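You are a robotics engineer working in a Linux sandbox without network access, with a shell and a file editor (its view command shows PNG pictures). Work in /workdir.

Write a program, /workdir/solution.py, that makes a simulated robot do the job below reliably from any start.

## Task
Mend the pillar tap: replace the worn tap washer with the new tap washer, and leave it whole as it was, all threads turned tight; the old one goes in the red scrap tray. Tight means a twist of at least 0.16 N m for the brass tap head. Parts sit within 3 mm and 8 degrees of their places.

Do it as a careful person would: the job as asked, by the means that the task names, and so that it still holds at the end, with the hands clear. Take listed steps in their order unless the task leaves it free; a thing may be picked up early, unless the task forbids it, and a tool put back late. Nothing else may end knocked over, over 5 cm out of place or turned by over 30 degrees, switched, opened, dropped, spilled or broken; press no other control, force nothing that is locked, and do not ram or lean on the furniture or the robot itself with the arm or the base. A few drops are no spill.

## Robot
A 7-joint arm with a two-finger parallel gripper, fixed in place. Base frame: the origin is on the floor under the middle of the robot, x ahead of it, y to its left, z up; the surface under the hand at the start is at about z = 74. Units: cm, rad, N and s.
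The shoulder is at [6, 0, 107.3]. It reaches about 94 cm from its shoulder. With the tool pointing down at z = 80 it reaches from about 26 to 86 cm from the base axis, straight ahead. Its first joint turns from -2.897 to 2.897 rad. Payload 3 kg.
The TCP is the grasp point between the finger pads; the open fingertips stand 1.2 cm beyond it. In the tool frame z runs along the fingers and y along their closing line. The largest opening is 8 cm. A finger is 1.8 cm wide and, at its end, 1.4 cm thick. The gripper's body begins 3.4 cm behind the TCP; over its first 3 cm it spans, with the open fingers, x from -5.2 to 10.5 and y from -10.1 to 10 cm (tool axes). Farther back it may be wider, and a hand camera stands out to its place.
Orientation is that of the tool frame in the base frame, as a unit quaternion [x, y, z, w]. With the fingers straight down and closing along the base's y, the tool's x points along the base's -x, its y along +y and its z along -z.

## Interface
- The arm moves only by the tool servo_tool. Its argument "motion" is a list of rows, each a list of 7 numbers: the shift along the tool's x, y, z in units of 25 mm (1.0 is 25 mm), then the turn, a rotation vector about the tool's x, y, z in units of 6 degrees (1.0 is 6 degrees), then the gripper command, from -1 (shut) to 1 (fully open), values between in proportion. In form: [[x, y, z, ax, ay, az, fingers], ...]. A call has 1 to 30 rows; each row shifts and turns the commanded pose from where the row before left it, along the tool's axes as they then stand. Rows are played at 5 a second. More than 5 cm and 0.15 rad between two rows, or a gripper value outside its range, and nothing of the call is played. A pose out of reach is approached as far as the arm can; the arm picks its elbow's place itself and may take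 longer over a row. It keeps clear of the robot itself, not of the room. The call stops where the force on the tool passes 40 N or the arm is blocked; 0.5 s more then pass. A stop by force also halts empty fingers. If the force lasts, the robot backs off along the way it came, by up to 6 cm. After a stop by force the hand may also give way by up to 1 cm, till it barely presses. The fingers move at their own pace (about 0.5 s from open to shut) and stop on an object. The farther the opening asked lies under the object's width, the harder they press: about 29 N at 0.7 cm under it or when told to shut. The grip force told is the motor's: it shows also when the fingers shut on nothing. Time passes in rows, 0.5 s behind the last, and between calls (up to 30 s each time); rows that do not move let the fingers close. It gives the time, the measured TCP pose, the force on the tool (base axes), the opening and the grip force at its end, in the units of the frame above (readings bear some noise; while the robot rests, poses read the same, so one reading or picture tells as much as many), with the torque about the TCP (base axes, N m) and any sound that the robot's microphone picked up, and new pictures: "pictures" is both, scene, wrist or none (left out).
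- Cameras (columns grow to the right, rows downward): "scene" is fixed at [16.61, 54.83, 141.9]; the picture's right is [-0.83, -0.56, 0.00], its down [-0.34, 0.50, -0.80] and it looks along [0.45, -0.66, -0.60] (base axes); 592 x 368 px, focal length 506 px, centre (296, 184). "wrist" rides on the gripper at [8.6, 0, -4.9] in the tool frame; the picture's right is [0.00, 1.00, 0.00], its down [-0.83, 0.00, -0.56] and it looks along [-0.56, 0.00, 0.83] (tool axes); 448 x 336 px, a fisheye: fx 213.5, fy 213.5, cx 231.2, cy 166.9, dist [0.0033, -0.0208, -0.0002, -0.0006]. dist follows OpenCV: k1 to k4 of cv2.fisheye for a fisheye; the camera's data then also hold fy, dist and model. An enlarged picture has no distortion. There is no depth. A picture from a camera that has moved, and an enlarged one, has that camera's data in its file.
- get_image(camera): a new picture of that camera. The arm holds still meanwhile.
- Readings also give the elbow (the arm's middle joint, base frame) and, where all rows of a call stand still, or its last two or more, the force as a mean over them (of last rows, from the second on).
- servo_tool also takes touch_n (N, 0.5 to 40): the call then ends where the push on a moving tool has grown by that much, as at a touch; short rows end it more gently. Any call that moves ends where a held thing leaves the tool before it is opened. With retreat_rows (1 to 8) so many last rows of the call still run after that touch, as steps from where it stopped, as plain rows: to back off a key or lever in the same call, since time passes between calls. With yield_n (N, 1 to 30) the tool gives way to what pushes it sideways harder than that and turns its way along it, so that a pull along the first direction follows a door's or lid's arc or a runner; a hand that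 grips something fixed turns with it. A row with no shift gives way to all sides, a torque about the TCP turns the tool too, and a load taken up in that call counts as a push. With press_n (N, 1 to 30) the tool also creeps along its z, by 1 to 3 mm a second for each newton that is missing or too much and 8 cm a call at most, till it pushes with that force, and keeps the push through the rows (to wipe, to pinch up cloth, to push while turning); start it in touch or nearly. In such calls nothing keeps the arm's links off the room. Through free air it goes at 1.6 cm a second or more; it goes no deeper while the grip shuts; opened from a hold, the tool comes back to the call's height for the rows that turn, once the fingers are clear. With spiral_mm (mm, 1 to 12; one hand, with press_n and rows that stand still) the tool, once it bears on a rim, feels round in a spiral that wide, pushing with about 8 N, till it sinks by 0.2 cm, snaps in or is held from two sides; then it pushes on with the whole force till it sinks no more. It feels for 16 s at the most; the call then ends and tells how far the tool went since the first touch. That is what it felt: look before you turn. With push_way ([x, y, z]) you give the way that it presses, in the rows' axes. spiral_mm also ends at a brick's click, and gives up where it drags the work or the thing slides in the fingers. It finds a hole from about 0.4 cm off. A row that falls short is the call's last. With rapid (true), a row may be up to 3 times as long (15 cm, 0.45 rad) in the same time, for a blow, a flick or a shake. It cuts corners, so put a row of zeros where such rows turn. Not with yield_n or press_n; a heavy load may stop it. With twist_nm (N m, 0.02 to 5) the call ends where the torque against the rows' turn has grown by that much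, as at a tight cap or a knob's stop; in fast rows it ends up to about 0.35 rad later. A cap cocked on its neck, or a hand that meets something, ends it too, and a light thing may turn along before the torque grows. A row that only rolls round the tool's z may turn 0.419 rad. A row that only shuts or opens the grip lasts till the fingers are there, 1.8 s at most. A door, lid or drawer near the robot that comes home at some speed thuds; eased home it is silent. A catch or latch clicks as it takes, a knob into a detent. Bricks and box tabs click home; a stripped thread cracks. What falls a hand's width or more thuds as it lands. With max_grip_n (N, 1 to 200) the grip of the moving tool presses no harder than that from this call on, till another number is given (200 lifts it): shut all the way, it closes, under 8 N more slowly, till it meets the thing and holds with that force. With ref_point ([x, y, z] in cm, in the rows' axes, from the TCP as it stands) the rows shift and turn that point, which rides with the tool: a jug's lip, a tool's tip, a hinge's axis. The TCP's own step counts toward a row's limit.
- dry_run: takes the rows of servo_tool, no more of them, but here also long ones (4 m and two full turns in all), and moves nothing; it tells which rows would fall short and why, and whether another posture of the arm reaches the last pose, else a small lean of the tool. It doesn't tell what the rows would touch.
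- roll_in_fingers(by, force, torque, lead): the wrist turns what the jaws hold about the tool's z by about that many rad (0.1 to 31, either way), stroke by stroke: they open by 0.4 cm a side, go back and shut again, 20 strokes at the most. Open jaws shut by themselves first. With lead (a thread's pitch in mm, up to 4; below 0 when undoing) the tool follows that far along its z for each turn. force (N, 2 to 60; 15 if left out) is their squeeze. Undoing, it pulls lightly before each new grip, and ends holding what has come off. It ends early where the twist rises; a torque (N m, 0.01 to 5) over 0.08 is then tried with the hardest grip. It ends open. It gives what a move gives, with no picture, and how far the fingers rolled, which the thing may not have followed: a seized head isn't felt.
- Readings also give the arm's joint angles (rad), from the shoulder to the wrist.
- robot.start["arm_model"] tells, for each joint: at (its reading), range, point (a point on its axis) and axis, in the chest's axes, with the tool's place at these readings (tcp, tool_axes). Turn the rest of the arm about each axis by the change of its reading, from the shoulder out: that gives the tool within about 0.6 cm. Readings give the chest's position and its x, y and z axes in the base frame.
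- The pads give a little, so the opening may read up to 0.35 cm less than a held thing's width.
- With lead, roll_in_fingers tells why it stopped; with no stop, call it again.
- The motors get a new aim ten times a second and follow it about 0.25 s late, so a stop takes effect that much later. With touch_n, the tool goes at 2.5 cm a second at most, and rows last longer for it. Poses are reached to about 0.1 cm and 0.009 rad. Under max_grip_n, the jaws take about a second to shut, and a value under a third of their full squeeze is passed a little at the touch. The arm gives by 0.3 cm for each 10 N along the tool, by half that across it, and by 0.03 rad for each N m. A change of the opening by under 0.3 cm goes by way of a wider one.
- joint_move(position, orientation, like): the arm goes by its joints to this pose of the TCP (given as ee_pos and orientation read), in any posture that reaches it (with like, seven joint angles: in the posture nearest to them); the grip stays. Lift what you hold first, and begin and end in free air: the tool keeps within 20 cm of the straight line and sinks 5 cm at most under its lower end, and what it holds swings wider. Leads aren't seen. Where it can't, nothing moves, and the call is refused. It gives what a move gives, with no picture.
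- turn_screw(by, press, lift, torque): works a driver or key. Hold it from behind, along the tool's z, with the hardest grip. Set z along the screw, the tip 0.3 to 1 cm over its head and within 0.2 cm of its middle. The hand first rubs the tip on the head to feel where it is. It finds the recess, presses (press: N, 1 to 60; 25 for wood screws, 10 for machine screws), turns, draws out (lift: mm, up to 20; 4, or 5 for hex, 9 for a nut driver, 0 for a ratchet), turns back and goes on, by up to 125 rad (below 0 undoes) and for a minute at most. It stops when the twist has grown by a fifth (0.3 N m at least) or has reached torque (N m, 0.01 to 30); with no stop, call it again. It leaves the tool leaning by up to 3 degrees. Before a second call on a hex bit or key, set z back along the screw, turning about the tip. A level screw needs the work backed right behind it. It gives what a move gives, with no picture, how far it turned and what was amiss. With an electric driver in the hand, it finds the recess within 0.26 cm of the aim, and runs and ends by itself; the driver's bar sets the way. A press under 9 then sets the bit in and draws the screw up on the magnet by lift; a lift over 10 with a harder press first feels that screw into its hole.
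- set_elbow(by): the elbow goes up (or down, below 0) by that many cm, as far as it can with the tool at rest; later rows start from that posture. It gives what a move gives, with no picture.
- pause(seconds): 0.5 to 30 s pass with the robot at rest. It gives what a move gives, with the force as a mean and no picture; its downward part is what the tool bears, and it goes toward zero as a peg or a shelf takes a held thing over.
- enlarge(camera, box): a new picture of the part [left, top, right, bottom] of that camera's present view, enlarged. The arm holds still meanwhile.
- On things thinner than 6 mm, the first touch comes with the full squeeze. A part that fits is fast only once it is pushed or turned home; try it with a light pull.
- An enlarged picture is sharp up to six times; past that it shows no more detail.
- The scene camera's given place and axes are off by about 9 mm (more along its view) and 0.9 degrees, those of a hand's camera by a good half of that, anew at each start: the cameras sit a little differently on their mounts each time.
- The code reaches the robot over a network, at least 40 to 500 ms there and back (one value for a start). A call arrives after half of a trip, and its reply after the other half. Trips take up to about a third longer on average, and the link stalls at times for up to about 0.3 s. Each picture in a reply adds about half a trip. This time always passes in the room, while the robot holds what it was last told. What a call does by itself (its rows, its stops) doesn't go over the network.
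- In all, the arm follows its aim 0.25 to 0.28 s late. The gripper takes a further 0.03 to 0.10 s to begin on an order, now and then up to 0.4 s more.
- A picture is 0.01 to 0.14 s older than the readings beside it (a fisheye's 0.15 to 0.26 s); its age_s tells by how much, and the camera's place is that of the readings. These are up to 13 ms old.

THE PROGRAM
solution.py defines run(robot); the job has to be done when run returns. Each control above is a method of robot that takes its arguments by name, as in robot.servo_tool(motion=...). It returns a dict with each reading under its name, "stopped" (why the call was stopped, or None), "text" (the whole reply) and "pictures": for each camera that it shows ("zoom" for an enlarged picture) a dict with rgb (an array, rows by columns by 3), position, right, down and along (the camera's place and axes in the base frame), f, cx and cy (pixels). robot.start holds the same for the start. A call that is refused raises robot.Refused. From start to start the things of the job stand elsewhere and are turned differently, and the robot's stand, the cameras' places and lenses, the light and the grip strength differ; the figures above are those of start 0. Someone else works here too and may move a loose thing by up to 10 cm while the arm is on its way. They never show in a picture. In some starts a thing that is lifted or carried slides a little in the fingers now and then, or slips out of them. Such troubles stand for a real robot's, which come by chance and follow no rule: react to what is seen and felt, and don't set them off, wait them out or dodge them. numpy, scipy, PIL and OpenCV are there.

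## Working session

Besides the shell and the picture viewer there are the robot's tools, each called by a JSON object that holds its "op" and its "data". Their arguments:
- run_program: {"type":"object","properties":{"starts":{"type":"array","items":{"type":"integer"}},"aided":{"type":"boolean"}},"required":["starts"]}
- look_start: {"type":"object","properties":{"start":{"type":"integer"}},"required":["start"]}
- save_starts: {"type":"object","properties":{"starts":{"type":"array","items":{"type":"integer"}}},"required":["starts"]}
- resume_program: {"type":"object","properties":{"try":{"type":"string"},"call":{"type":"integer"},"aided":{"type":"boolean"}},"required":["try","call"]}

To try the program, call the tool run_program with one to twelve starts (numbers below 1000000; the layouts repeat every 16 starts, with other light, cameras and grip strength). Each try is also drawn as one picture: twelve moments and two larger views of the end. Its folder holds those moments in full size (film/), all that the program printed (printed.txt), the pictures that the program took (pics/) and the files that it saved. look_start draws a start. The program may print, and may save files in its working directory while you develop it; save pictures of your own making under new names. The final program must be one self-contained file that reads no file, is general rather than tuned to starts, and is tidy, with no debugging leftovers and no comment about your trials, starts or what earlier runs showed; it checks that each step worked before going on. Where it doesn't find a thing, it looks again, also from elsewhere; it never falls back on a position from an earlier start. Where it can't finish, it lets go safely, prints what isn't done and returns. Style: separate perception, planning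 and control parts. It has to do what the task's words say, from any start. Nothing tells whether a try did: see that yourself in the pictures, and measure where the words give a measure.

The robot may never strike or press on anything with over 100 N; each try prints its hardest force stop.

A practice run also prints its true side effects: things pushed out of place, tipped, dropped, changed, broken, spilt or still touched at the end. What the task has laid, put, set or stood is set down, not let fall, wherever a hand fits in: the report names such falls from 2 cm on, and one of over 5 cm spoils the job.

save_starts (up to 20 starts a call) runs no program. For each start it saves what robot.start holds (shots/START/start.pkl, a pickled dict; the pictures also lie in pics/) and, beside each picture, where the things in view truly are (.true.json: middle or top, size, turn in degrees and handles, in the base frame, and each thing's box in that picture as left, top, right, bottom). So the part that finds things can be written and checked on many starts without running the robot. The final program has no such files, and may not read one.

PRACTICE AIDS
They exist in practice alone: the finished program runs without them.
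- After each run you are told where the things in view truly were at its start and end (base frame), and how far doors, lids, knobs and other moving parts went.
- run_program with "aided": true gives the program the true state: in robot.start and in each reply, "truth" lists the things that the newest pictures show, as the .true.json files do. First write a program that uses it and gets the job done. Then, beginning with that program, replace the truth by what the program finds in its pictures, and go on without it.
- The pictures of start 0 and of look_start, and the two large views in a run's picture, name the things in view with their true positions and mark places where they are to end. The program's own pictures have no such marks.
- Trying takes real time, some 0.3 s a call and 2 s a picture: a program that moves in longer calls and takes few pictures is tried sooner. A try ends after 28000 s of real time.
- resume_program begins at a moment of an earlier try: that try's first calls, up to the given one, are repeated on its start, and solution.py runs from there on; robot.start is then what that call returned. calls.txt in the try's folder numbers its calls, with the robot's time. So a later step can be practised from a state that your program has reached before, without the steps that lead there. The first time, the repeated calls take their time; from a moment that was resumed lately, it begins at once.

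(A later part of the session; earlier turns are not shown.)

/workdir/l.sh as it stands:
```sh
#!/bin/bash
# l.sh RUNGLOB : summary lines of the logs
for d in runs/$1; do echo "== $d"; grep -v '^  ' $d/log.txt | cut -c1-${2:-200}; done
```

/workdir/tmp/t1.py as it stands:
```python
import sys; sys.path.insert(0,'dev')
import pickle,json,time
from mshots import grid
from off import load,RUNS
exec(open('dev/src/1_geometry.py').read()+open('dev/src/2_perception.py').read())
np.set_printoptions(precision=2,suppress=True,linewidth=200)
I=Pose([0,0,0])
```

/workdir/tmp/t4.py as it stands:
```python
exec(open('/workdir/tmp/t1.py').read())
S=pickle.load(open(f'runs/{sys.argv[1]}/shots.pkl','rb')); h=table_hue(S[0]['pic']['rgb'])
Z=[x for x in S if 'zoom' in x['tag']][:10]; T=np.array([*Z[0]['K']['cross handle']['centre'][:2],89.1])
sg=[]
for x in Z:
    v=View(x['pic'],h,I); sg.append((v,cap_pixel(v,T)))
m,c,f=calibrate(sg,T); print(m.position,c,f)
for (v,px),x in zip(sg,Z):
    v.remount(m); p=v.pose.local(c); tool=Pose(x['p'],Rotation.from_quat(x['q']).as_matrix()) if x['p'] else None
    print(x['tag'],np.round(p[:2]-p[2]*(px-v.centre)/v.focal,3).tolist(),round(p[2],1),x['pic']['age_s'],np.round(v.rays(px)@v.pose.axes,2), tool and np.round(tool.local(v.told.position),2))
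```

```bash
cd /workdir && bash l.sh '017*' 260; python tmp/t4.py 017_start0
```

```text
== runs/017_start0
CAL 10 [ 0.42  0.49 -0.42] [-0.16  0.21 -0.34] cap [66.74  9.08 89.1 ] true [66.8, 9.0, 88.2] misfit 0.019
STEP take the handle off POINT call=57 t=52.8
EST handle at call 64 [66.73  9.08 87.19] err=[-0.06  0.08 -0.06] tilt=0.4/0 dyaw=-0.1 match=0.93 0.1s
GRIP handle at call 84 shift=[-0.07  0.07  0.22] swing=[-0.26  5.29  0.02] new err=[ 0.07  0.05 -0.18] tilt=5.4/0 dyaw=0.1 old err=[ 0.03 -0.04  0.04] tilt=0.3/0 dyaw=0.2 match=0.90 0.1s
EST handle at call 98 [64.64 27.06 73.94] err=[-0.05  0.06 -0.11] tilt=0.2/0 dyaw=-0.2 match=0.96 0.1s
STEP take the head out POINT call=98 t=104.0
EST tap head at call 104 [66.77  9.08 81.98] err=[-0.05  0.09 -0.02] tilt=0.4/0 dyaw=0.5 match=0.96 0.2s
GRIP tap head at call 173 shift=[-0.37  0.02  0.15] swing=[-0.23  2.65 -0.15] new err=[ 0.2   0.12 -0.2 ] tilt=2.5/0 dyaw=-0.2 old err=[-0.14 -0.03 -0.05] tilt=0.2/0 dyaw=-0.4 match=0.97 0.1s
EST tap head at call 187 [ 62.54 -10.98  73.97] err=[-0.07  0.03 -0.03] tilt=0.3/0 dyaw=0.1 match=0.98 0.2s
STEP put the worn washer in the scrap tray POINT call=187 t=234.4
EST worn washer at call 193 None  match=0.00 0.2s
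EST worn washer at call 201 None  match=0.00 0.0s
EST worn washer at call 207 None  match=0.00 0.1s
EST worn washer at call 214 None  match=0.00 0.0s
EST worn washer at call 224 None  match=0.00 0.0s
EST worn washer at call 235 None  match=0.00 0.2s
EST worn washer at call 245 None  match=0.00 0.0s
EST worn washer at call 255 None  match=0.00 0.0s
EST worn washer at call 265 None  match=0.00 0.1s
EST worn washer at call 275 None  match=0.00 0.2s
EST worn washer at call 292 None  match=0.00 0.0s
EST worn washer at call 304 None  match=0.00 0.0s
SAY While trying to put the worn washer in the scrap tray: the worn washer isn't in sight
STEP put the worn washer in the scrap tray POINT call=304 t=419.9
EST worn washer at call 312 None  match=0.00 0.0s
EST worn washer at call 318 None  match=0.00 0.1s
EST worn washer at call 325 None  match=0.00 0.0s
EST worn washer at call 335 None  match=0.00 0.0s
EST worn washer at call 346 None  match=0.00 0.1s
EST worn washer at call 356 None  match=0.00 0.0s
EST worn washer at call 366 None  match=0.00 0.0s
EST worn washer at call 376 None  match=0.00 0.1s
EST worn washer at call 386 None  match=0.00 0.1s
EST worn washer at call 403 None  match=0.00 0.0s
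EST worn washer at call 415 None  match=0.00 0.0s
SAY While trying to put the worn washer in the scrap tray: the worn washer isn't in sight
STEP put the worn washer in the scrap tray POINT call=415 t=589.7
EST worn washer at call 423 None  match=0.00 0.0s
EST worn washer at call 429 None  match=0.00 0.1s
EST worn washer at call 436 None  match=0.00 0.0s
EST worn washer at call 446 None  match=0.00 0.0s
EST worn washer at call 457 None  match=0.00 0.1s
EST worn washer at call 467 None  match=0.00 0.0s
EST worn washer at call 477 None  match=0.00 0.0s
EST worn washer at call 487 None  match=0.00 0.1s
EST worn washer at call 497 None  match=0.00 0.2s
EST worn washer at call 514 None  match=0.00 0.0s
EST worn washer at call 526 None  match=0.00 0.0s
SAY While trying to put the worn washer in the scrap tray: the worn washer isn't in sight
STEP put the worn washer in the scrap tray POINT call=526 t=761.2
EST worn washer at call 534 None  match=0.00 0.0s
EST worn washer at call 540 None  match=0.00 0.1s
EST worn washer at call 547 None  match=0.00 0.0s
EST worn washer at call 557 None  match=0.00 0.0s
EST worn washer at call 568 None  match=0.00 0.1s
EST worn washer at call 578 None  match=0.00 0.0s
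EST worn washer at call 588 None  match=0.00 0.0s
EST worn washer at call 598 None  match=0.00 0.1s
EST worn washer at call 608 None  match=0.00 0.2s
EST worn washer at call 619 None  match=0.00 0.0s
EST worn washer at call 634 None  match=0.00 0.0s
EST worn washer at call 646 None  match=0.00 0.0s
SAY While trying to put the worn washer in the scrap tray: the worn washer isn't in sight
STEP put the worn washer in the scrap tray POINT call=646 t=946.7
EST worn washer at call 654 None  match=0.00 0.0s
EST worn washer at call 660 None  match=0.00 0.1s
EST worn washer at call 667 None  match=0.00 0.0s
EST worn washer at call 677 None  match=0.00 0.0s
EST worn washer at call 688 None  match=0.00 0.1s
EST worn washer at call 698 None  match=0.00 0.0s
EST worn washer at call 708 None  match=0.00 0.0s
EST worn washer at call 718 None  match=0.00 0.2s
EST worn washer at call 728 None  match=0.00 0.1s
EST worn washer at call 745 None  match=0.00 0.0s
EST worn washer at call 757 None  match=0.00 0.0s
SAY While trying to put the worn washer in the scrap tray: the worn washer isn't in sight
STEP put the worn washer in the scrap tray POINT call=757 t=1117.1
EST worn washer at call 765 None  match=0.00 0.0s
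EST worn washer at call 771 None  match=0.00 0.1s
EST worn washer at call 778 None  match=0.00 0.0s
EST worn washer at call 788 None  match=0.00 0.0s
EST worn washer at call 799 None  match=0.00 0.1s
EST worn washer at call 809 None  match=0.00 0.0s
EST worn washer at call 819 None  match=0.00 0.0s
EST worn washer at call 829 None  match=0.00 0.1s
EST worn washer at call 839 None  match=0.00 0.1s
EST worn washer at call 850 None  match=0.00 0.0s
EST worn washer at call 865 None  match=0.00 0.0s
EST worn washer at call 877 None  match=0.00 0.0s
SAY While trying to put the worn washer in the scrap tray: the worn washer isn't in sight
STEP put the worn washer in the scrap tray POINT call=877 t=1297.9
EST worn washer at call 885 None  match=0.00 0.0s
EST worn washer at call 891 None  match=0.00 0.1s
EST worn washer at call 898 None  match=0.00 0.0s
EST worn washer at call 908 None  match=0.00 0.0s
EST worn washer at call 919 None  match=0.00 0.2s
EST worn washer at call 929 None  match=0.00 0.0s
EST worn washer at call 939 None  match=0.00 0.0s
EST worn washer at call 951 None  match=0.00 0.1s
EST worn washer at call 962 None  match=0.00 0.0s
EST worn washer at call 977 None  match=0.00 0.0s
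EST worn washer at call 989 None  match=0.00 0.0s
SAY While trying to put the worn washer in the scrap tray: the worn washer isn't in sight
STEP put the worn washer in the scrap tray POINT call=989 t=1471.3
EST worn washer at call 997 None  match=0.00 0.0s
EST worn washer at call 1003 None  match=0.00 0.2s
EST worn washer at call 1010 None  match=0.00 0.0s
EST worn washer at call 1020 None  match=0.00 0.0s
EST worn washer at call 1031 None  match=0.00 0.1s
EST worn washer at call 1041 None  match=0.00 0.0s
EST worn washer at call 1051 None  match=0.00 0.0s
EST worn washer at call 1063 None  match=0.00 0.1s
EST worn washer at call 1080 None  match=0.00 0.0s
EST worn washer at call 1092 None  match=0.00 0.0s
SAY While trying to put the worn washer in the scrap tray: the worn washer isn't in sight
STEP put the worn washer in the scrap tray POINT call=1092 t=1636.2
SAY Not done: put the worn washer in the scrap tray; put the new washer in; screw the head in tight; push the handle on; see that the worn washer is still in the tray
[ 0.42  0.49 -0.42] [66.74  9.08 89.1 ] 0.018843118203120342
14 zoom [0.005, -0.008] 20.2 0.188 [ 0.   -0.16  0.99] None
19 zoom [-0.003, -0.01] 12.2 0.167 [-0.06  0.18  0.98] None
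23 zoom [0.002, 0.009] 12.2 0.171 [-0.01  0.18  0.98] None
28 zoom [0.003, 0.009] 13.2 0.184 [-0.34 -0.17  0.92] None
33 zoom [0.002, -0.006] 12.2 0.188 [-0.11  0.1   0.99] None
37 zoom [-0.012, -0.012] 11.2 0.191 [0.01 0.05 1.  ] None
42 zoom [-0.004, 0.01] 15.7 0.188 [-0.    0.29  0.96] None
47 zoom [-0.011, 0.005] 12.0 0.189 [0.07 0.13 0.99] None
52 zoom [-0.0, 0.007] 10.5 0.179 [-0.08  0.21  0.97] None
57 zoom [0.019, -0.002] 9.7 0.167 [0.   0.31 0.95] None
```

```bash
cd /workdir && wc -l dev/src/* dev/tail.py && cat build.sh && cat dev/src/1_geometry.py
```

```text
  198 dev/src/1_geometry.py
  342 dev/src/2_perception.py
  225 dev/src/3_planning.py
  118 dev/src/4_control.py
  456 dev/src/5_job.py
   83 dev/tail.py
 1422 total
#!/bin/bash
# build.sh            final file;   build.sh dev [EXTRA.py|-] [RUN CALL]   with logging, an experiment and a saved state
cd /workdir; cat dev/src/[1-5]_*.py > solution.py
if [ "$1" = dev ]; then
  cat dev/tail.py >> solution.py
  [ -n "$2" ] && [ "$2" != - ] && cat $2 >> solution.py
  [ -n "$3" ] && python - "$3" "$4" >> solution.py <<'P'
import sys,pickle,base64
s=[p for p in pickle.load(open(f'runs/{sys.argv[1]}/points.pkl','rb')) if p['call']==int(sys.argv[2])][-1]
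print('STATE =',repr(base64.b64encode(pickle.dumps(s)).decode()))
P
fi
python -c "import solution" ; rm -f log.txt; rm -rf __pycache__
"""Mends the pillar tap.

Handle off, head out, worn washer into the scrap tray, new washer in, head screwed
tight, handle on. The file has five parts: geometry, perception, planning, control
and the job. Units are cm, rad, N and N m; places are in the base frame.
"""
import itertools
from dataclasses import dataclass

import cv2
import numpy as np
from scipy.optimize import least_squares
from scipy.spatial.transform import Rotation

# ======================================================================== geometry

DEG = np.pi / 180
UP = np.array([0.0, 0.0, 1.0])
FINGERS_DOWN = np.diag([-1.0, 1.0, -1.0])
WRIST_RANGE = (-105 * DEG, 195 * DEG)   # the tool's yaw, from the line of the arm


def rotation(vector):
    return Rotation.from_rotvec(vector).as_matrix()


def heading(angle):
    return np.array([np.cos(angle), np.sin(angle), 0.0])


def bearing(vector):
    return np.arctan2(vector[1], vector[0])


def wrapped(angle, period=2 * np.pi):
    return (angle + period / 2) % period - period / 2


def at_height(point, z):
    return np.array([point[0], point[1], z])


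def gap(a, b):
    """Level distance between points."""
    return np.linalg.norm((np.asarray(a) - b)[..., :2], axis=-1)


def ring(radius, z=0.0, corners=24):
    angles = np.arange(corners) * 2 * np.pi / corners
    return np.c_[radius * np.cos(angles), radius * np.sin(angles), np.full(corners, z)]


def lathe(*profile, corners=24):
    """The corners of a convex solid turned round z, from (radius, height) pairs."""
    return np.vstack([ring(radius, z, corners) for radius, z in profile])


def lattice(*ranges):
    return np.stack(np.meshgrid(*ranges, indexing="ij"), -1).reshape(-1, len(ranges))


class Pose:
    """A frame: its position, and its axes as columns."""

    def __init__(self, position, axes=np.eye(3)):
        self.position = np.array(position, float)
        self.axes = np.array(axes, float)

    def __matmul__(self, other):
        return Pose(self.place(other.position), self.axes @ other.axes)

    def place(self, points):
        return np.asarray(points) @ self.axes.T + self.position

    def local(self, points):
        return (np.asarray(points) - self.position) @ self.axes

    def inverse(self):
        return Pose(-self.position @ self.axes, self.axes.T)

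    def shifted(self, by):
        return Pose(self.position + by, self.axes)

    def lifted_to(self, z):
        return Pose(at_height(self.position, z), self.axes)

    def turned(self, vector, about=None):
        about = self.position if about is None else about
        turn = rotation(vector)
        return Pose(about + turn @ (self.position - about), turn @ self.axes)

    @property
    def z(self):
        return self.position[2]

    @property
    def yaw(self):
        return bearing(self.axes[:, 0])

    @property
    def tilt(self):
        return np.arccos(np.clip(self.axes[2, 2], -1, 1))


def standing(position, yaw=0.0):
    return Pose(position, rotation(yaw * UP))


def tool_pose(position, yaw, pitch=0.0, roll=0.0):
    """Fingers down, the camera looking along yaw; a positive pitch raises the camera."""
    return Pose(position, Rotation.from_euler("ZYX", [yaw, pitch, roll]).as_matrix() @ FINGERS_DOWN)


def tool_angles(pose):
    """Yaw, pitch and roll of a tool pose, the yaw counted the way the wrist turns."""
    yaw, pitch, roll = Rotation.from_matrix(pose.axes @ FINGERS_DOWN).as_euler("ZYX")
    middle = bearing(pose.position) + np.mean(WRIST_RANGE)
    return np.array([middle + wrapped(yaw - middle), pitch, roll])


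def between(start, goal, pace, turn):
    """Tool poses from start (left out) to goal, at most pace and turn apart."""
    first, last = tool_angles(start), tool_angles(goal)
    shift = goal.position - start.position
    count = int(max(1, np.ceil(np.linalg.norm(shift) / pace), np.ceil(np.linalg.norm(last - first) / turn)))
    return [tool_pose(start.position + share * shift, *(first + share * (last - first)))
            for share in np.arange(1, count + 1) / count]


@dataclass(frozen=True, eq=False)
class Part:
    """A part of the tap. Its frame is at its foot, with z up its axis and y across its grip."""
    name: str
    pieces: tuple        # convex pieces, by their corners
    looks: dict          # colour: the pieces that show in it
    height: float
    seat: float          # height of its foot over the table, in the whole tap
    grip_height: float
    grip_width: float
    squeeze: float
    symmetry: float      # the turn after which it is the same again
    rests: tuple         # the tilts at which it rests on a table

    @property
    def points(self):
        return np.vstack(self.pieces)

    @property
    def middle(self):
        return 0.5 * self.height * UP

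    @property
    def size(self):
        return np.linalg.norm(self.points - self.middle, axis=1).max()


def washer(name, colour):
    pieces = (lathe((1.11, 0), (1.11, 0.3)), lathe((1.155, 0.3), (1.155, 0.6)),
              lathe((0.41, 0.6), (0.41, 3.28), (0.29, 3.4)))
    return Part(name, pieces, {colour: pieces}, height=3.4, seat=7.2, grip_height=3.3, grip_width=0.8,
                squeeze=20, symmetry=15 * DEG, rests=(0, 105 * DEG))


def tap_head():
    pieces = (lathe((1.2, 0), (1.2, 0.7)), lathe((1.89, 0.7), (1.89, 1.1)),
              lathe((1.74, 1.1), (1.74, 2.72), corners=6), lathe((1.09, 2.72), (1.09, 4.03), (0.81, 4.35)),
              lathe((0.42, 4.35), (0.42, 6.08), (0.3, 6.2)))
    return Part("tap head", pieces, {"brass": pieces}, height=6.2, seat=8.0, grip_height=3.15, grip_width=2.98,
                squeeze=60, symmetry=60 * DEG, rests=(0, 103 * DEG))


def cross_handle():
    def cross(hub_foot, radius, level, reach):
        arm = lathe((radius - 0.11, -reach), (radius, 0.12 - reach), (radius, reach - 0.12), (radius - 0.11, reach),
                    corners=12)[:, [2, 0, 1]]
        hub = lathe((0.97, hub_foot), (0.97, 1.69), (0.76, 1.9))
        return (hub, *(standing(level * UP, yaw * DEG).place(arm) for yaw in (45, 135)))

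    # The lower part of the chrome mirrors the table, so less of it shows than there is.
    looks = {"chrome and blue": cross(0.9, 0.35, 1.33, 2.72), "blue": (ring(CAP_RADIUS, 1.9),)}
    return Part("handle", cross(0, 0.45, 1.1, 2.8), looks, height=1.9, seat=13.2, grip_height=1.6, grip_width=2.98,
                squeeze=60, symmetry=90 * DEG, rests=(0, 180 * DEG))


CAP_RADIUS = 0.68
WORN = washer("worn washer", "verdigris")
NEW = washer("new washer", "brass and rubber")
HEAD = tap_head()
HANDLE = cross_handle()

TABLE_GUESS = 74.0                       # only until the tap has been measured
CAP_TOP = HANDLE.seat + HANDLE.height    # heights over the table
RIM_TOP = 8.9
BOARD_TOP = 1.8
TRAY_FLOOR = 0.4
BOARD_ALONG, BOARD_ACROSS = (-5.5, 9.5), 4.5   # the tap's board, from its axis, along the spout
TRAY_SIZE = np.array([10.0, 8.0, 1.8])
THREAD_PITCH = 0.18
```

```bash
cd /workdir && cat dev/src/2_perception.py
```

```text
# ====================================================================== perception

# Colours are told by log(red / green) and log(blue / green), taken from those of the
# table, which removes the brightness and the camera's colour cast.
COLOURS = {
    "table": lambda r, b: np.hypot(r, b) < 0.045,
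    "brass": lambda r, b: (b < -0.2) & (r > 0.05) & (r < -1.1 * b),
    "brass and rubber": lambda r, b: (b < -0.2) & (r > 0.05) & (r < -1.1 * b) | (r > 0.15) & (b < -0.12) | (r > 0.42),
    "verdigris": lambda r, b: (r < -0.1) & (b < 0.04),
    "wood": lambda r, b: (r > 0.2) & (r < 0.46) & (b > -0.17) & (b < 0.05),
    "red": lambda r, b: (r > 0.48) & (b > -0.2),
    "blue": lambda r, b: (b - r > 0.33) & (b > 0.2),
    "chrome and blue": lambda r, b: (np.hypot(r, b) > 0.06) & (r < 0.2) & (b > -0.03),
}


def hues(rgb):
    logs = np.log(cv2.GaussianBlur(np.asarray(rgb, np.float32), (0, 0), 0.8) + 3)
    return logs[..., [0, 2]] - logs[..., [1]]


def table_hue(rgb):
    """The greenest of the hues that cover much of a picture."""
    hue = hues(rgb)[np.asarray(rgb)[..., 1] > 35]
    counts, edges, _ = np.histogram2d(*hue.T, bins=50, range=[[-0.6, 0.4]] * 2)
    counts = cv2.boxFilter(counts, -1, (3, 3), normalize=False)
    peaks = (counts == cv2.dilate(counts, np.ones((5, 5)))) & (counts >= min(counts.max(), 0.04 * len(hue)))
    peak = min((edges[index] + 0.01 for index in np.argwhere(peaks)), key=sum)
    return np.median(hue[np.linalg.norm(hue - peak, axis=1) < 0.04], axis=0)


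class Camera:
    """A lens at a pose; the frame's axes are the picture's right, its down and the view."""

    def __init__(self, picture, pose):
        self.pose = pose
        self.focal = picture["f"]
        self.centre = np.array([picture["cx"], picture["cy"]])
        self.fisheye = picture.get("dist")

    def bent(self, angle):
        return angle * (1 + sum(k * angle ** (2 * i + 2) for i, k in enumerate(self.fisheye)))

    def project(self, points):
        local = self.pose.local(points)
        if self.fisheye is None:
            return self.centre + self.focal * local[..., :2] / np.maximum(local[..., 2:], 1e-3)
        off = np.maximum(np.linalg.norm(local[..., :2], axis=-1, keepdims=True), 1e-9)
        angle = np.minimum(np.arctan2(off, local[..., 2:]), 1.5)
        return self.centre + self.focal * self.bent(angle) * local[..., :2] / off

    def rays(self, pixels):
        flat = (np.asarray(pixels, float) - self.centre) / self.focal
        off = np.maximum(np.linalg.norm(flat, axis=-1, keepdims=True), 1e-9)
        if self.fisheye is None:
            angle = np.arctan(off)
        else:
            angles = np.linspace(0, 1.5, 300)
            angle = np.interp(off, self.bent(angles), angles)
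        return np.concatenate([flat / off * np.sin(angle), np.cos(angle)], -1) @ self.pose.axes.T

    def on_level(self, pixels, z):
        rays = self.rays(pixels)
        return self.pose.position + rays * (z - self.pose.z) / np.minimum(rays[..., 2:], -0.02)

    def scale(self, point):
        """Pixels for each cm at a point."""
        return self.focal / np.linalg.norm(point - self.pose.position)


def told_pose(picture):
    return Pose(picture["position"], np.array([picture["right"], picture["down"], picture["along"]]).T)


class View(Camera):
    """A picture with its camera."""

    def __init__(self, picture, table, mount):
        self.told = told_pose(picture)
        super().__init__(picture, self.told @ mount)
        self.hue = hues(picture["rgb"]) - table
        self.lit = np.asarray(picture["rgb"]).max(axis=2) > 22

    def remount(self, mount):
        self.pose = self.told @ mount

    def mask(self, colour):
        return COLOURS[colour](self.hue[..., 0], self.hue[..., 1]) & self.lit

    def shows(self, colour, points):
        """For each point, whether the picture has that colour there."""
        column, row = np.round(self.project(points)).astype(int).T
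        height, width = self.lit.shape
        inside = (column >= 0) & (column < width) & (row >= 0) & (row < height)
        return inside & self.mask(colour)[row.clip(0, height - 1), column.clip(0, width - 1)]

    def blobs(self, colour, least=4):
        """Middle and area in pixels of each patch of a colour."""
        _, _, stats, middles = cv2.connectedComponentsWithStats(self.mask(colour).astype(np.uint8))
        return [(middle, area) for middle, area in zip(middles[1:], stats[1:, 4]) if area >= least]

    def hulls(self, pieces, pose):
        pixels = (self.project(pose.place(piece)) for piece in pieces)
        return [points[cv2.convexHull(points.astype(np.float32), returnPoints=False)[:, 0]] for points in pixels]

    def draw(self, pieces, pose):
        canvas = np.zeros(self.lit.shape, np.uint8)
        for hull in self.hulls(pieces, pose):
            cv2.fillConvexPoly(canvas, np.round(16 * hull.clip(-1e4, 1e4)).astype(np.int32), 1, shift=4)
        return canvas > 0


def grown(mask, pixels):
    return cv2.distanceTransform((~mask).astype(np.uint8), cv2.DIST_L2, 3) <= pixels


def crossing(views, pixels):
    """The point nearest to one ray of each view, and the farthest that a ray passes it."""
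    rays = [view.rays(pixel) for view, pixel in zip(views, pixels)]
    across = [np.eye(3) - np.outer(ray, ray) for ray in rays]
    point = np.linalg.lstsq(sum(across), sum(a @ v.pose.position for a, v in zip(across, views)), rcond=None)[0]
    return point, max(np.linalg.norm(a @ (point - v.pose.position)) for a, v in zip(across, views))


# ---- the tap

def guess_tap(views):
    """Places for the blue cap, the likeliest first: brass over a board that lies on the table."""
    guesses = []
    for view in views:
        for pixel, area in view.blobs("brass"):
            head = view.on_level(pixel, TABLE_GUESS + HEAD.seat + 2)
            foot = at_height(head, TABLE_GUESS)
            score = (min(1.0, area / view.scale(head) ** 2 / 5)
                     * view.shows("wood", foot + ring(3.3, BOARD_TOP)).mean()
                     * view.shows("table", foot + ring(7.5)).mean())
            if score > 0.01 and 20 < gap(foot, 0) < 100:
                guesses.append((score, foot + CAP_TOP * UP))
    return [cap for _, cap in sorted(guesses, key=lambda guess: -guess[0])]


def find_cap(views):
    """The blue cap, where two views agree on it and show the brass head under it."""
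    found = []
    for pair in itertools.combinations(views, 2):
        for blobs in itertools.product(*(view.blobs("blue", 8) for view in pair)):
            cap, miss = crossing(pair, [pixel for pixel, _ in blobs])
            head = cap + ring(1.2, HEAD.seat + 1.5 - CAP_TOP)
            if miss < 1.5 and all(0.4 < area / view.scale(cap) ** 2 < 2.4 and view.shows("brass", head).mean() > 0.25
                                  for view, (_, area) in zip(pair, blobs)):
                found.append(cap)
    if not found:
        return None
    return max(found, key=lambda cap: sum(np.linalg.norm(cap - other) < 2 for other in found))


def cap_pixel(view, cap):
    """Where a close view shows the middle of the cap, or None if it doesn't show all of it."""
    contours, _ = cv2.findContours(view.mask("blue").astype(np.uint8), cv2.RETR_EXTERNAL, cv2.CHAIN_APPROX_NONE)
    for contour in sorted(contours, key=len, reverse=True):
        if len(contour) < 40:
            break
        rim = view.on_level(contour[:, 0], cap[2])[:, :2]
        middle = np.linalg.lstsq(np.c_[2 * rim, np.ones(len(rim))], (rim ** 2).sum(1), rcond=None)[0][:2]
        radii = np.linalg.norm(rim - middle, axis=1)
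        if abs(radii.mean() - CAP_RADIUS) < 0.15 and radii.std() < 0.035:
            return view.project(at_height(middle, cap[2]))
    return None


def calibrate(sightings, cap):
    """The hand camera's mount, the cap's place and the misfit in cm, from (view, cap pixel) pairs."""
    def mount(x):
        return Pose(x[:3], rotation(x[3:6]))

    def misses(x):
        seen = [(view.told @ mount(x)).local(x[6:]) for view, _ in sightings]
        return np.concatenate([point[:2] - point[2] * (pixel - view.centre) / view.focal
                               for point, (view, pixel) in zip(seen, sightings)])

    best = least_squares(lambda x: np.r_[misses(x) / 0.02, x[:3] / 0.6, x[3:6] / 0.01],
                         np.r_[np.zeros(6), cap], x_scale=[1, 1, 1, 0.05, 0.05, 0.05, 1, 1, 1]).x
    return mount(best), best[6:], np.abs(misses(best)).max()


def find_spout(views, foot):
    """The way that the spout points, which is the way that the board reaches from the tap."""
    board = lattice(np.arange(BOARD_ALONG[0] + 0.3, BOARD_ALONG[1], 0.6),
                    np.arange(0.3 - BOARD_ACROSS, BOARD_ACROSS, 0.6), [BOARD_TOP])
    angles = np.arange(0, 360, 2) * DEG
    points = np.vstack([standing(foot, angle).place(board) for angle in angles])
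    votes = sum(view.shows("wood", points).astype(int) - view.shows("table", points) for view in views)
    return angles[votes.reshape(len(angles), -1).sum(1).argmax()]


def find_tray(view, table):
    """The scrap tray's pose on the table, or None if the view doesn't show all of it."""
    contours, _ = cv2.findContours(view.mask("red").astype(np.uint8), cv2.RETR_EXTERNAL, cv2.CHAIN_APPROX_NONE)
    for contour in sorted(contours, key=len, reverse=True)[:4]:
        rim = view.on_level(contour[:, 0], table + 0.8 * TRAY_SIZE[2])[:, :2]
        middle, sides, angle = cv2.minAreaRect(rim.astype(np.float32))
        if np.abs(sorted(sides, reverse=True) - TRAY_SIZE[:2]).max() < 1.3:
            return standing(at_height(middle, table), (angle + 90 * (sides[0] < sides[1])) * DEG)
    return None


def bare_table(views, points):
    """For each point on the table, whether any view shows it bare."""
    return np.any([view.shows("table", points) for view in views], axis=0)


# ---- the parts

class Outlines:
    """What some views show of a part near a place, to which its pose is fitted."""

    def __init__(self, part, views, near, reach, colours=None, blind=()):
        self.part = part
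        self.masks, self.edges = [], []
        for view in views:
            heeded = ~view.draw(blind, Pose([0, 0, 0]))
            sight = np.zeros(view.lit.shape, np.uint8)
            cv2.circle(sight, view.project(near).round().astype(int).tolist(), int(reach * view.scale(near)), 1, -1)
            inner = (sight > 0) & ~grown(~heeded, 2)
            inner[:2] = inner[-2:] = inner[:, :2] = inner[:, -2:] = False
            for colour in colours or part.looks:
                mask = cv2.morphologyEx(view.mask(colour).astype(np.uint8), cv2.MORPH_CLOSE, np.ones((5, 5)))
                mask = cv2.morphologyEx(mask, cv2.MORPH_OPEN, np.ones((3, 3)))
                contours, _ = cv2.findContours(mask, cv2.RETR_LIST, cv2.CHAIN_APPROX_NONE)
                edge = np.vstack([np.zeros((0, 2), int)] + [c[:, 0] for c in contours if len(c) > 30])
                edge = edge[inner[edge[:, 1], edge[:, 0]]]
                self.masks.append((view, colour, (mask > 0) & heeded, heeded))
                if len(edge):
                    self.edges.append((view, colour, edge[::1 + len(edge) // 200].astype(float)))

    def misses(self, pose):
        """How far each edge point lies outside the part's outline, in cm."""
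        misses = [np.zeros(0)]
        for view, colour, edge in self.edges:
            distances = []
            for hull in view.hulls(self.part.looks[colour], pose):
                sides = np.roll(hull, -1, axis=0) - hull
                normals = sides[:, ::-1] * [1, -1] / np.maximum(np.hypot(*sides.T), 1e-9)[:, None]
                distances.append((edge @ normals.T - (hull * normals).sum(1)).max(1))
            misses.append(np.min(distances, axis=0) / view.scale(pose.position))
        return np.concatenate(misses)

    def fit(self, seed, leeway, frame=np.eye(3), softness=(0.4, 0.1, 0.03)):
        """The best pose near seed; leeway is the doubt about its shift and turn along the frame's axes."""
        middle = seed.place(self.part.middle)

        def pose(x):
            return seed.turned(frame @ (x * leeway)[3:], middle).shifted(frame @ (x * leeway)[:3])

        x = np.zeros(6)
        for soft in softness:
            def costs(x):
                misses = self.misses(pose(x))
                return np.r_[np.sign(misses) * np.sqrt(np.log1p((misses / soft) ** 2)), x]
            x = least_squares(costs, x, max_nfev=15, xtol=1e-3, ftol=1e-3).x
        return pose(x)

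    def match(self, pose):
        """How well the part at this pose overlaps its colours in the worst view, from 0 to 1."""
        overlaps = []
        for view, colour, mask, heeded in self.masks:
            eye = pose.local(view.pose.position)
            capped = "blue" in self.part.looks and eye[2] > 0.3 * np.linalg.norm(eye)
            drawn = view.draw(self.part.looks[colour], pose) & heeded
            near = mask & grown(drawn, 0.5 * view.scale(pose.position))
            if colour == "blue" and not capped:
                overlaps.append(1 - (drawn & mask).sum() / max(1, drawn.sum()))
            elif colour != "blue" and capped:      # the cap vouches for it, whatever grey lies behind
                overlaps.append(np.sqrt((drawn & mask).sum() / max(1, drawn.sum())))
            else:
                overlaps.append((drawn & mask).sum() / max(1, (drawn | near).sum()))
        return min(overlaps)


GOOD_MATCH = 0.75
FREE = np.array([0.6, 0.6, 0.6, 0.2, 0.2, 0.3])


def patches(part, view, z):
    """Pixels where the part may be: patches of its colours that are of about its size."""
    found = []
    for colour, pieces in part.looks.items():
        size = np.prod(np.ptp(np.vstack(pieces), axis=0)[:2])
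        found += [pixel for pixel, area in view.blobs(colour)
                  if 0.15 < area / view.scale(view.on_level(pixel, z)) ** 2 / size < 2.5]
    return found


def resting_poses(part, middle):
    """The part round a middle, in each way that it may rest."""
    for tilt in part.rests:
        on_axis = abs(np.sin(tilt)) < 0.1
        for yaw in np.arange(0, part.symmetry if on_axis else 2 * np.pi, 30 * DEG):
            axes = rotation(yaw * UP) @ rotation([0, tilt, 0])
            yield Pose(middle - axes @ part.middle, axes)


def estimate_pose(part, views, near, expected, blind):
    """The part's pose from two close views, or None; the expected pose is tried first."""
    if expected is not None:
        outlines = Outlines(part, views, expected.place(part.middle), part.size + 0.7, blind=blind)
        pose = outlines.fit(expected, FREE)
        if outlines.match(pose) > GOOD_MATCH + 0.05:
            return pose
    pairs = itertools.product(*(patches(part, view, near[2]) for view in views))
    middles = [middle for middle, miss in (crossing(views, pair) for pair in pairs) if miss < 1.0]
    for middle in sorted(middles, key=lambda middle: gap(middle, near))[:3]:
        outlines = Outlines(part, views, middle, part.size + 1.2, blind=blind)
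        rough = [outlines.fit(seed, 2 * FREE, softness=(0.5,)) for seed in resting_poses(part, middle)]
        rough.sort(key=outlines.match, reverse=True)
        pose = max((outlines.fit(seed, 2 * FREE, softness=(0.1, 0.03)) for seed in rough[:3]), key=outlines.match)
        if outlines.match(pose) > GOOD_MATCH:
            return pose
    return None


def handle_on_tap(views, cap):
    """The pose of the handle under a cap whose place is known."""
    foot = cap - HANDLE.height * UP
    outlines = Outlines(HANDLE, views, foot + HANDLE.middle, HANDLE.size + 0.5, ["chrome and blue"])
    return min((standing(foot, yaw) for yaw in np.arange(0, HANDLE.symmetry, DEG)),
               key=lambda pose: np.log1p((outlines.misses(pose) / 0.05) ** 2).sum())


def estimate_grip(part, view, tool, grip):
    """The pose of a held part in the tool's frame, or None. It can only shift and swing between the pads."""
    expected = tool @ grip
    outlines = Outlines(part, [view], expected.place(part.middle), part.size + 1.5, list(part.looks)[-1:])
    leeway = np.array([0.05 if part is HANDLE else 0.15, 0.05, 0.3, 0.01, 0.06, 0.01])
    pose = outlines.fit(expected, leeway, tool.axes)
    if outlines.match(pose) < GOOD_MATCH:
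        seeds = [expected.turned(swing * tool.axes[:, 1], tool.position).shifted(slide * tool.axes[:, 2])
                 for swing in np.arange(-90, 91, 30) * DEG for slide in (0, 1)]
        pose = max((outlines.fit(seed, 4 * leeway, tool.axes) for seed in seeds), key=outlines.match)
    return tool.inverse() @ pose if outlines.match(pose) > 0.6 else None
```

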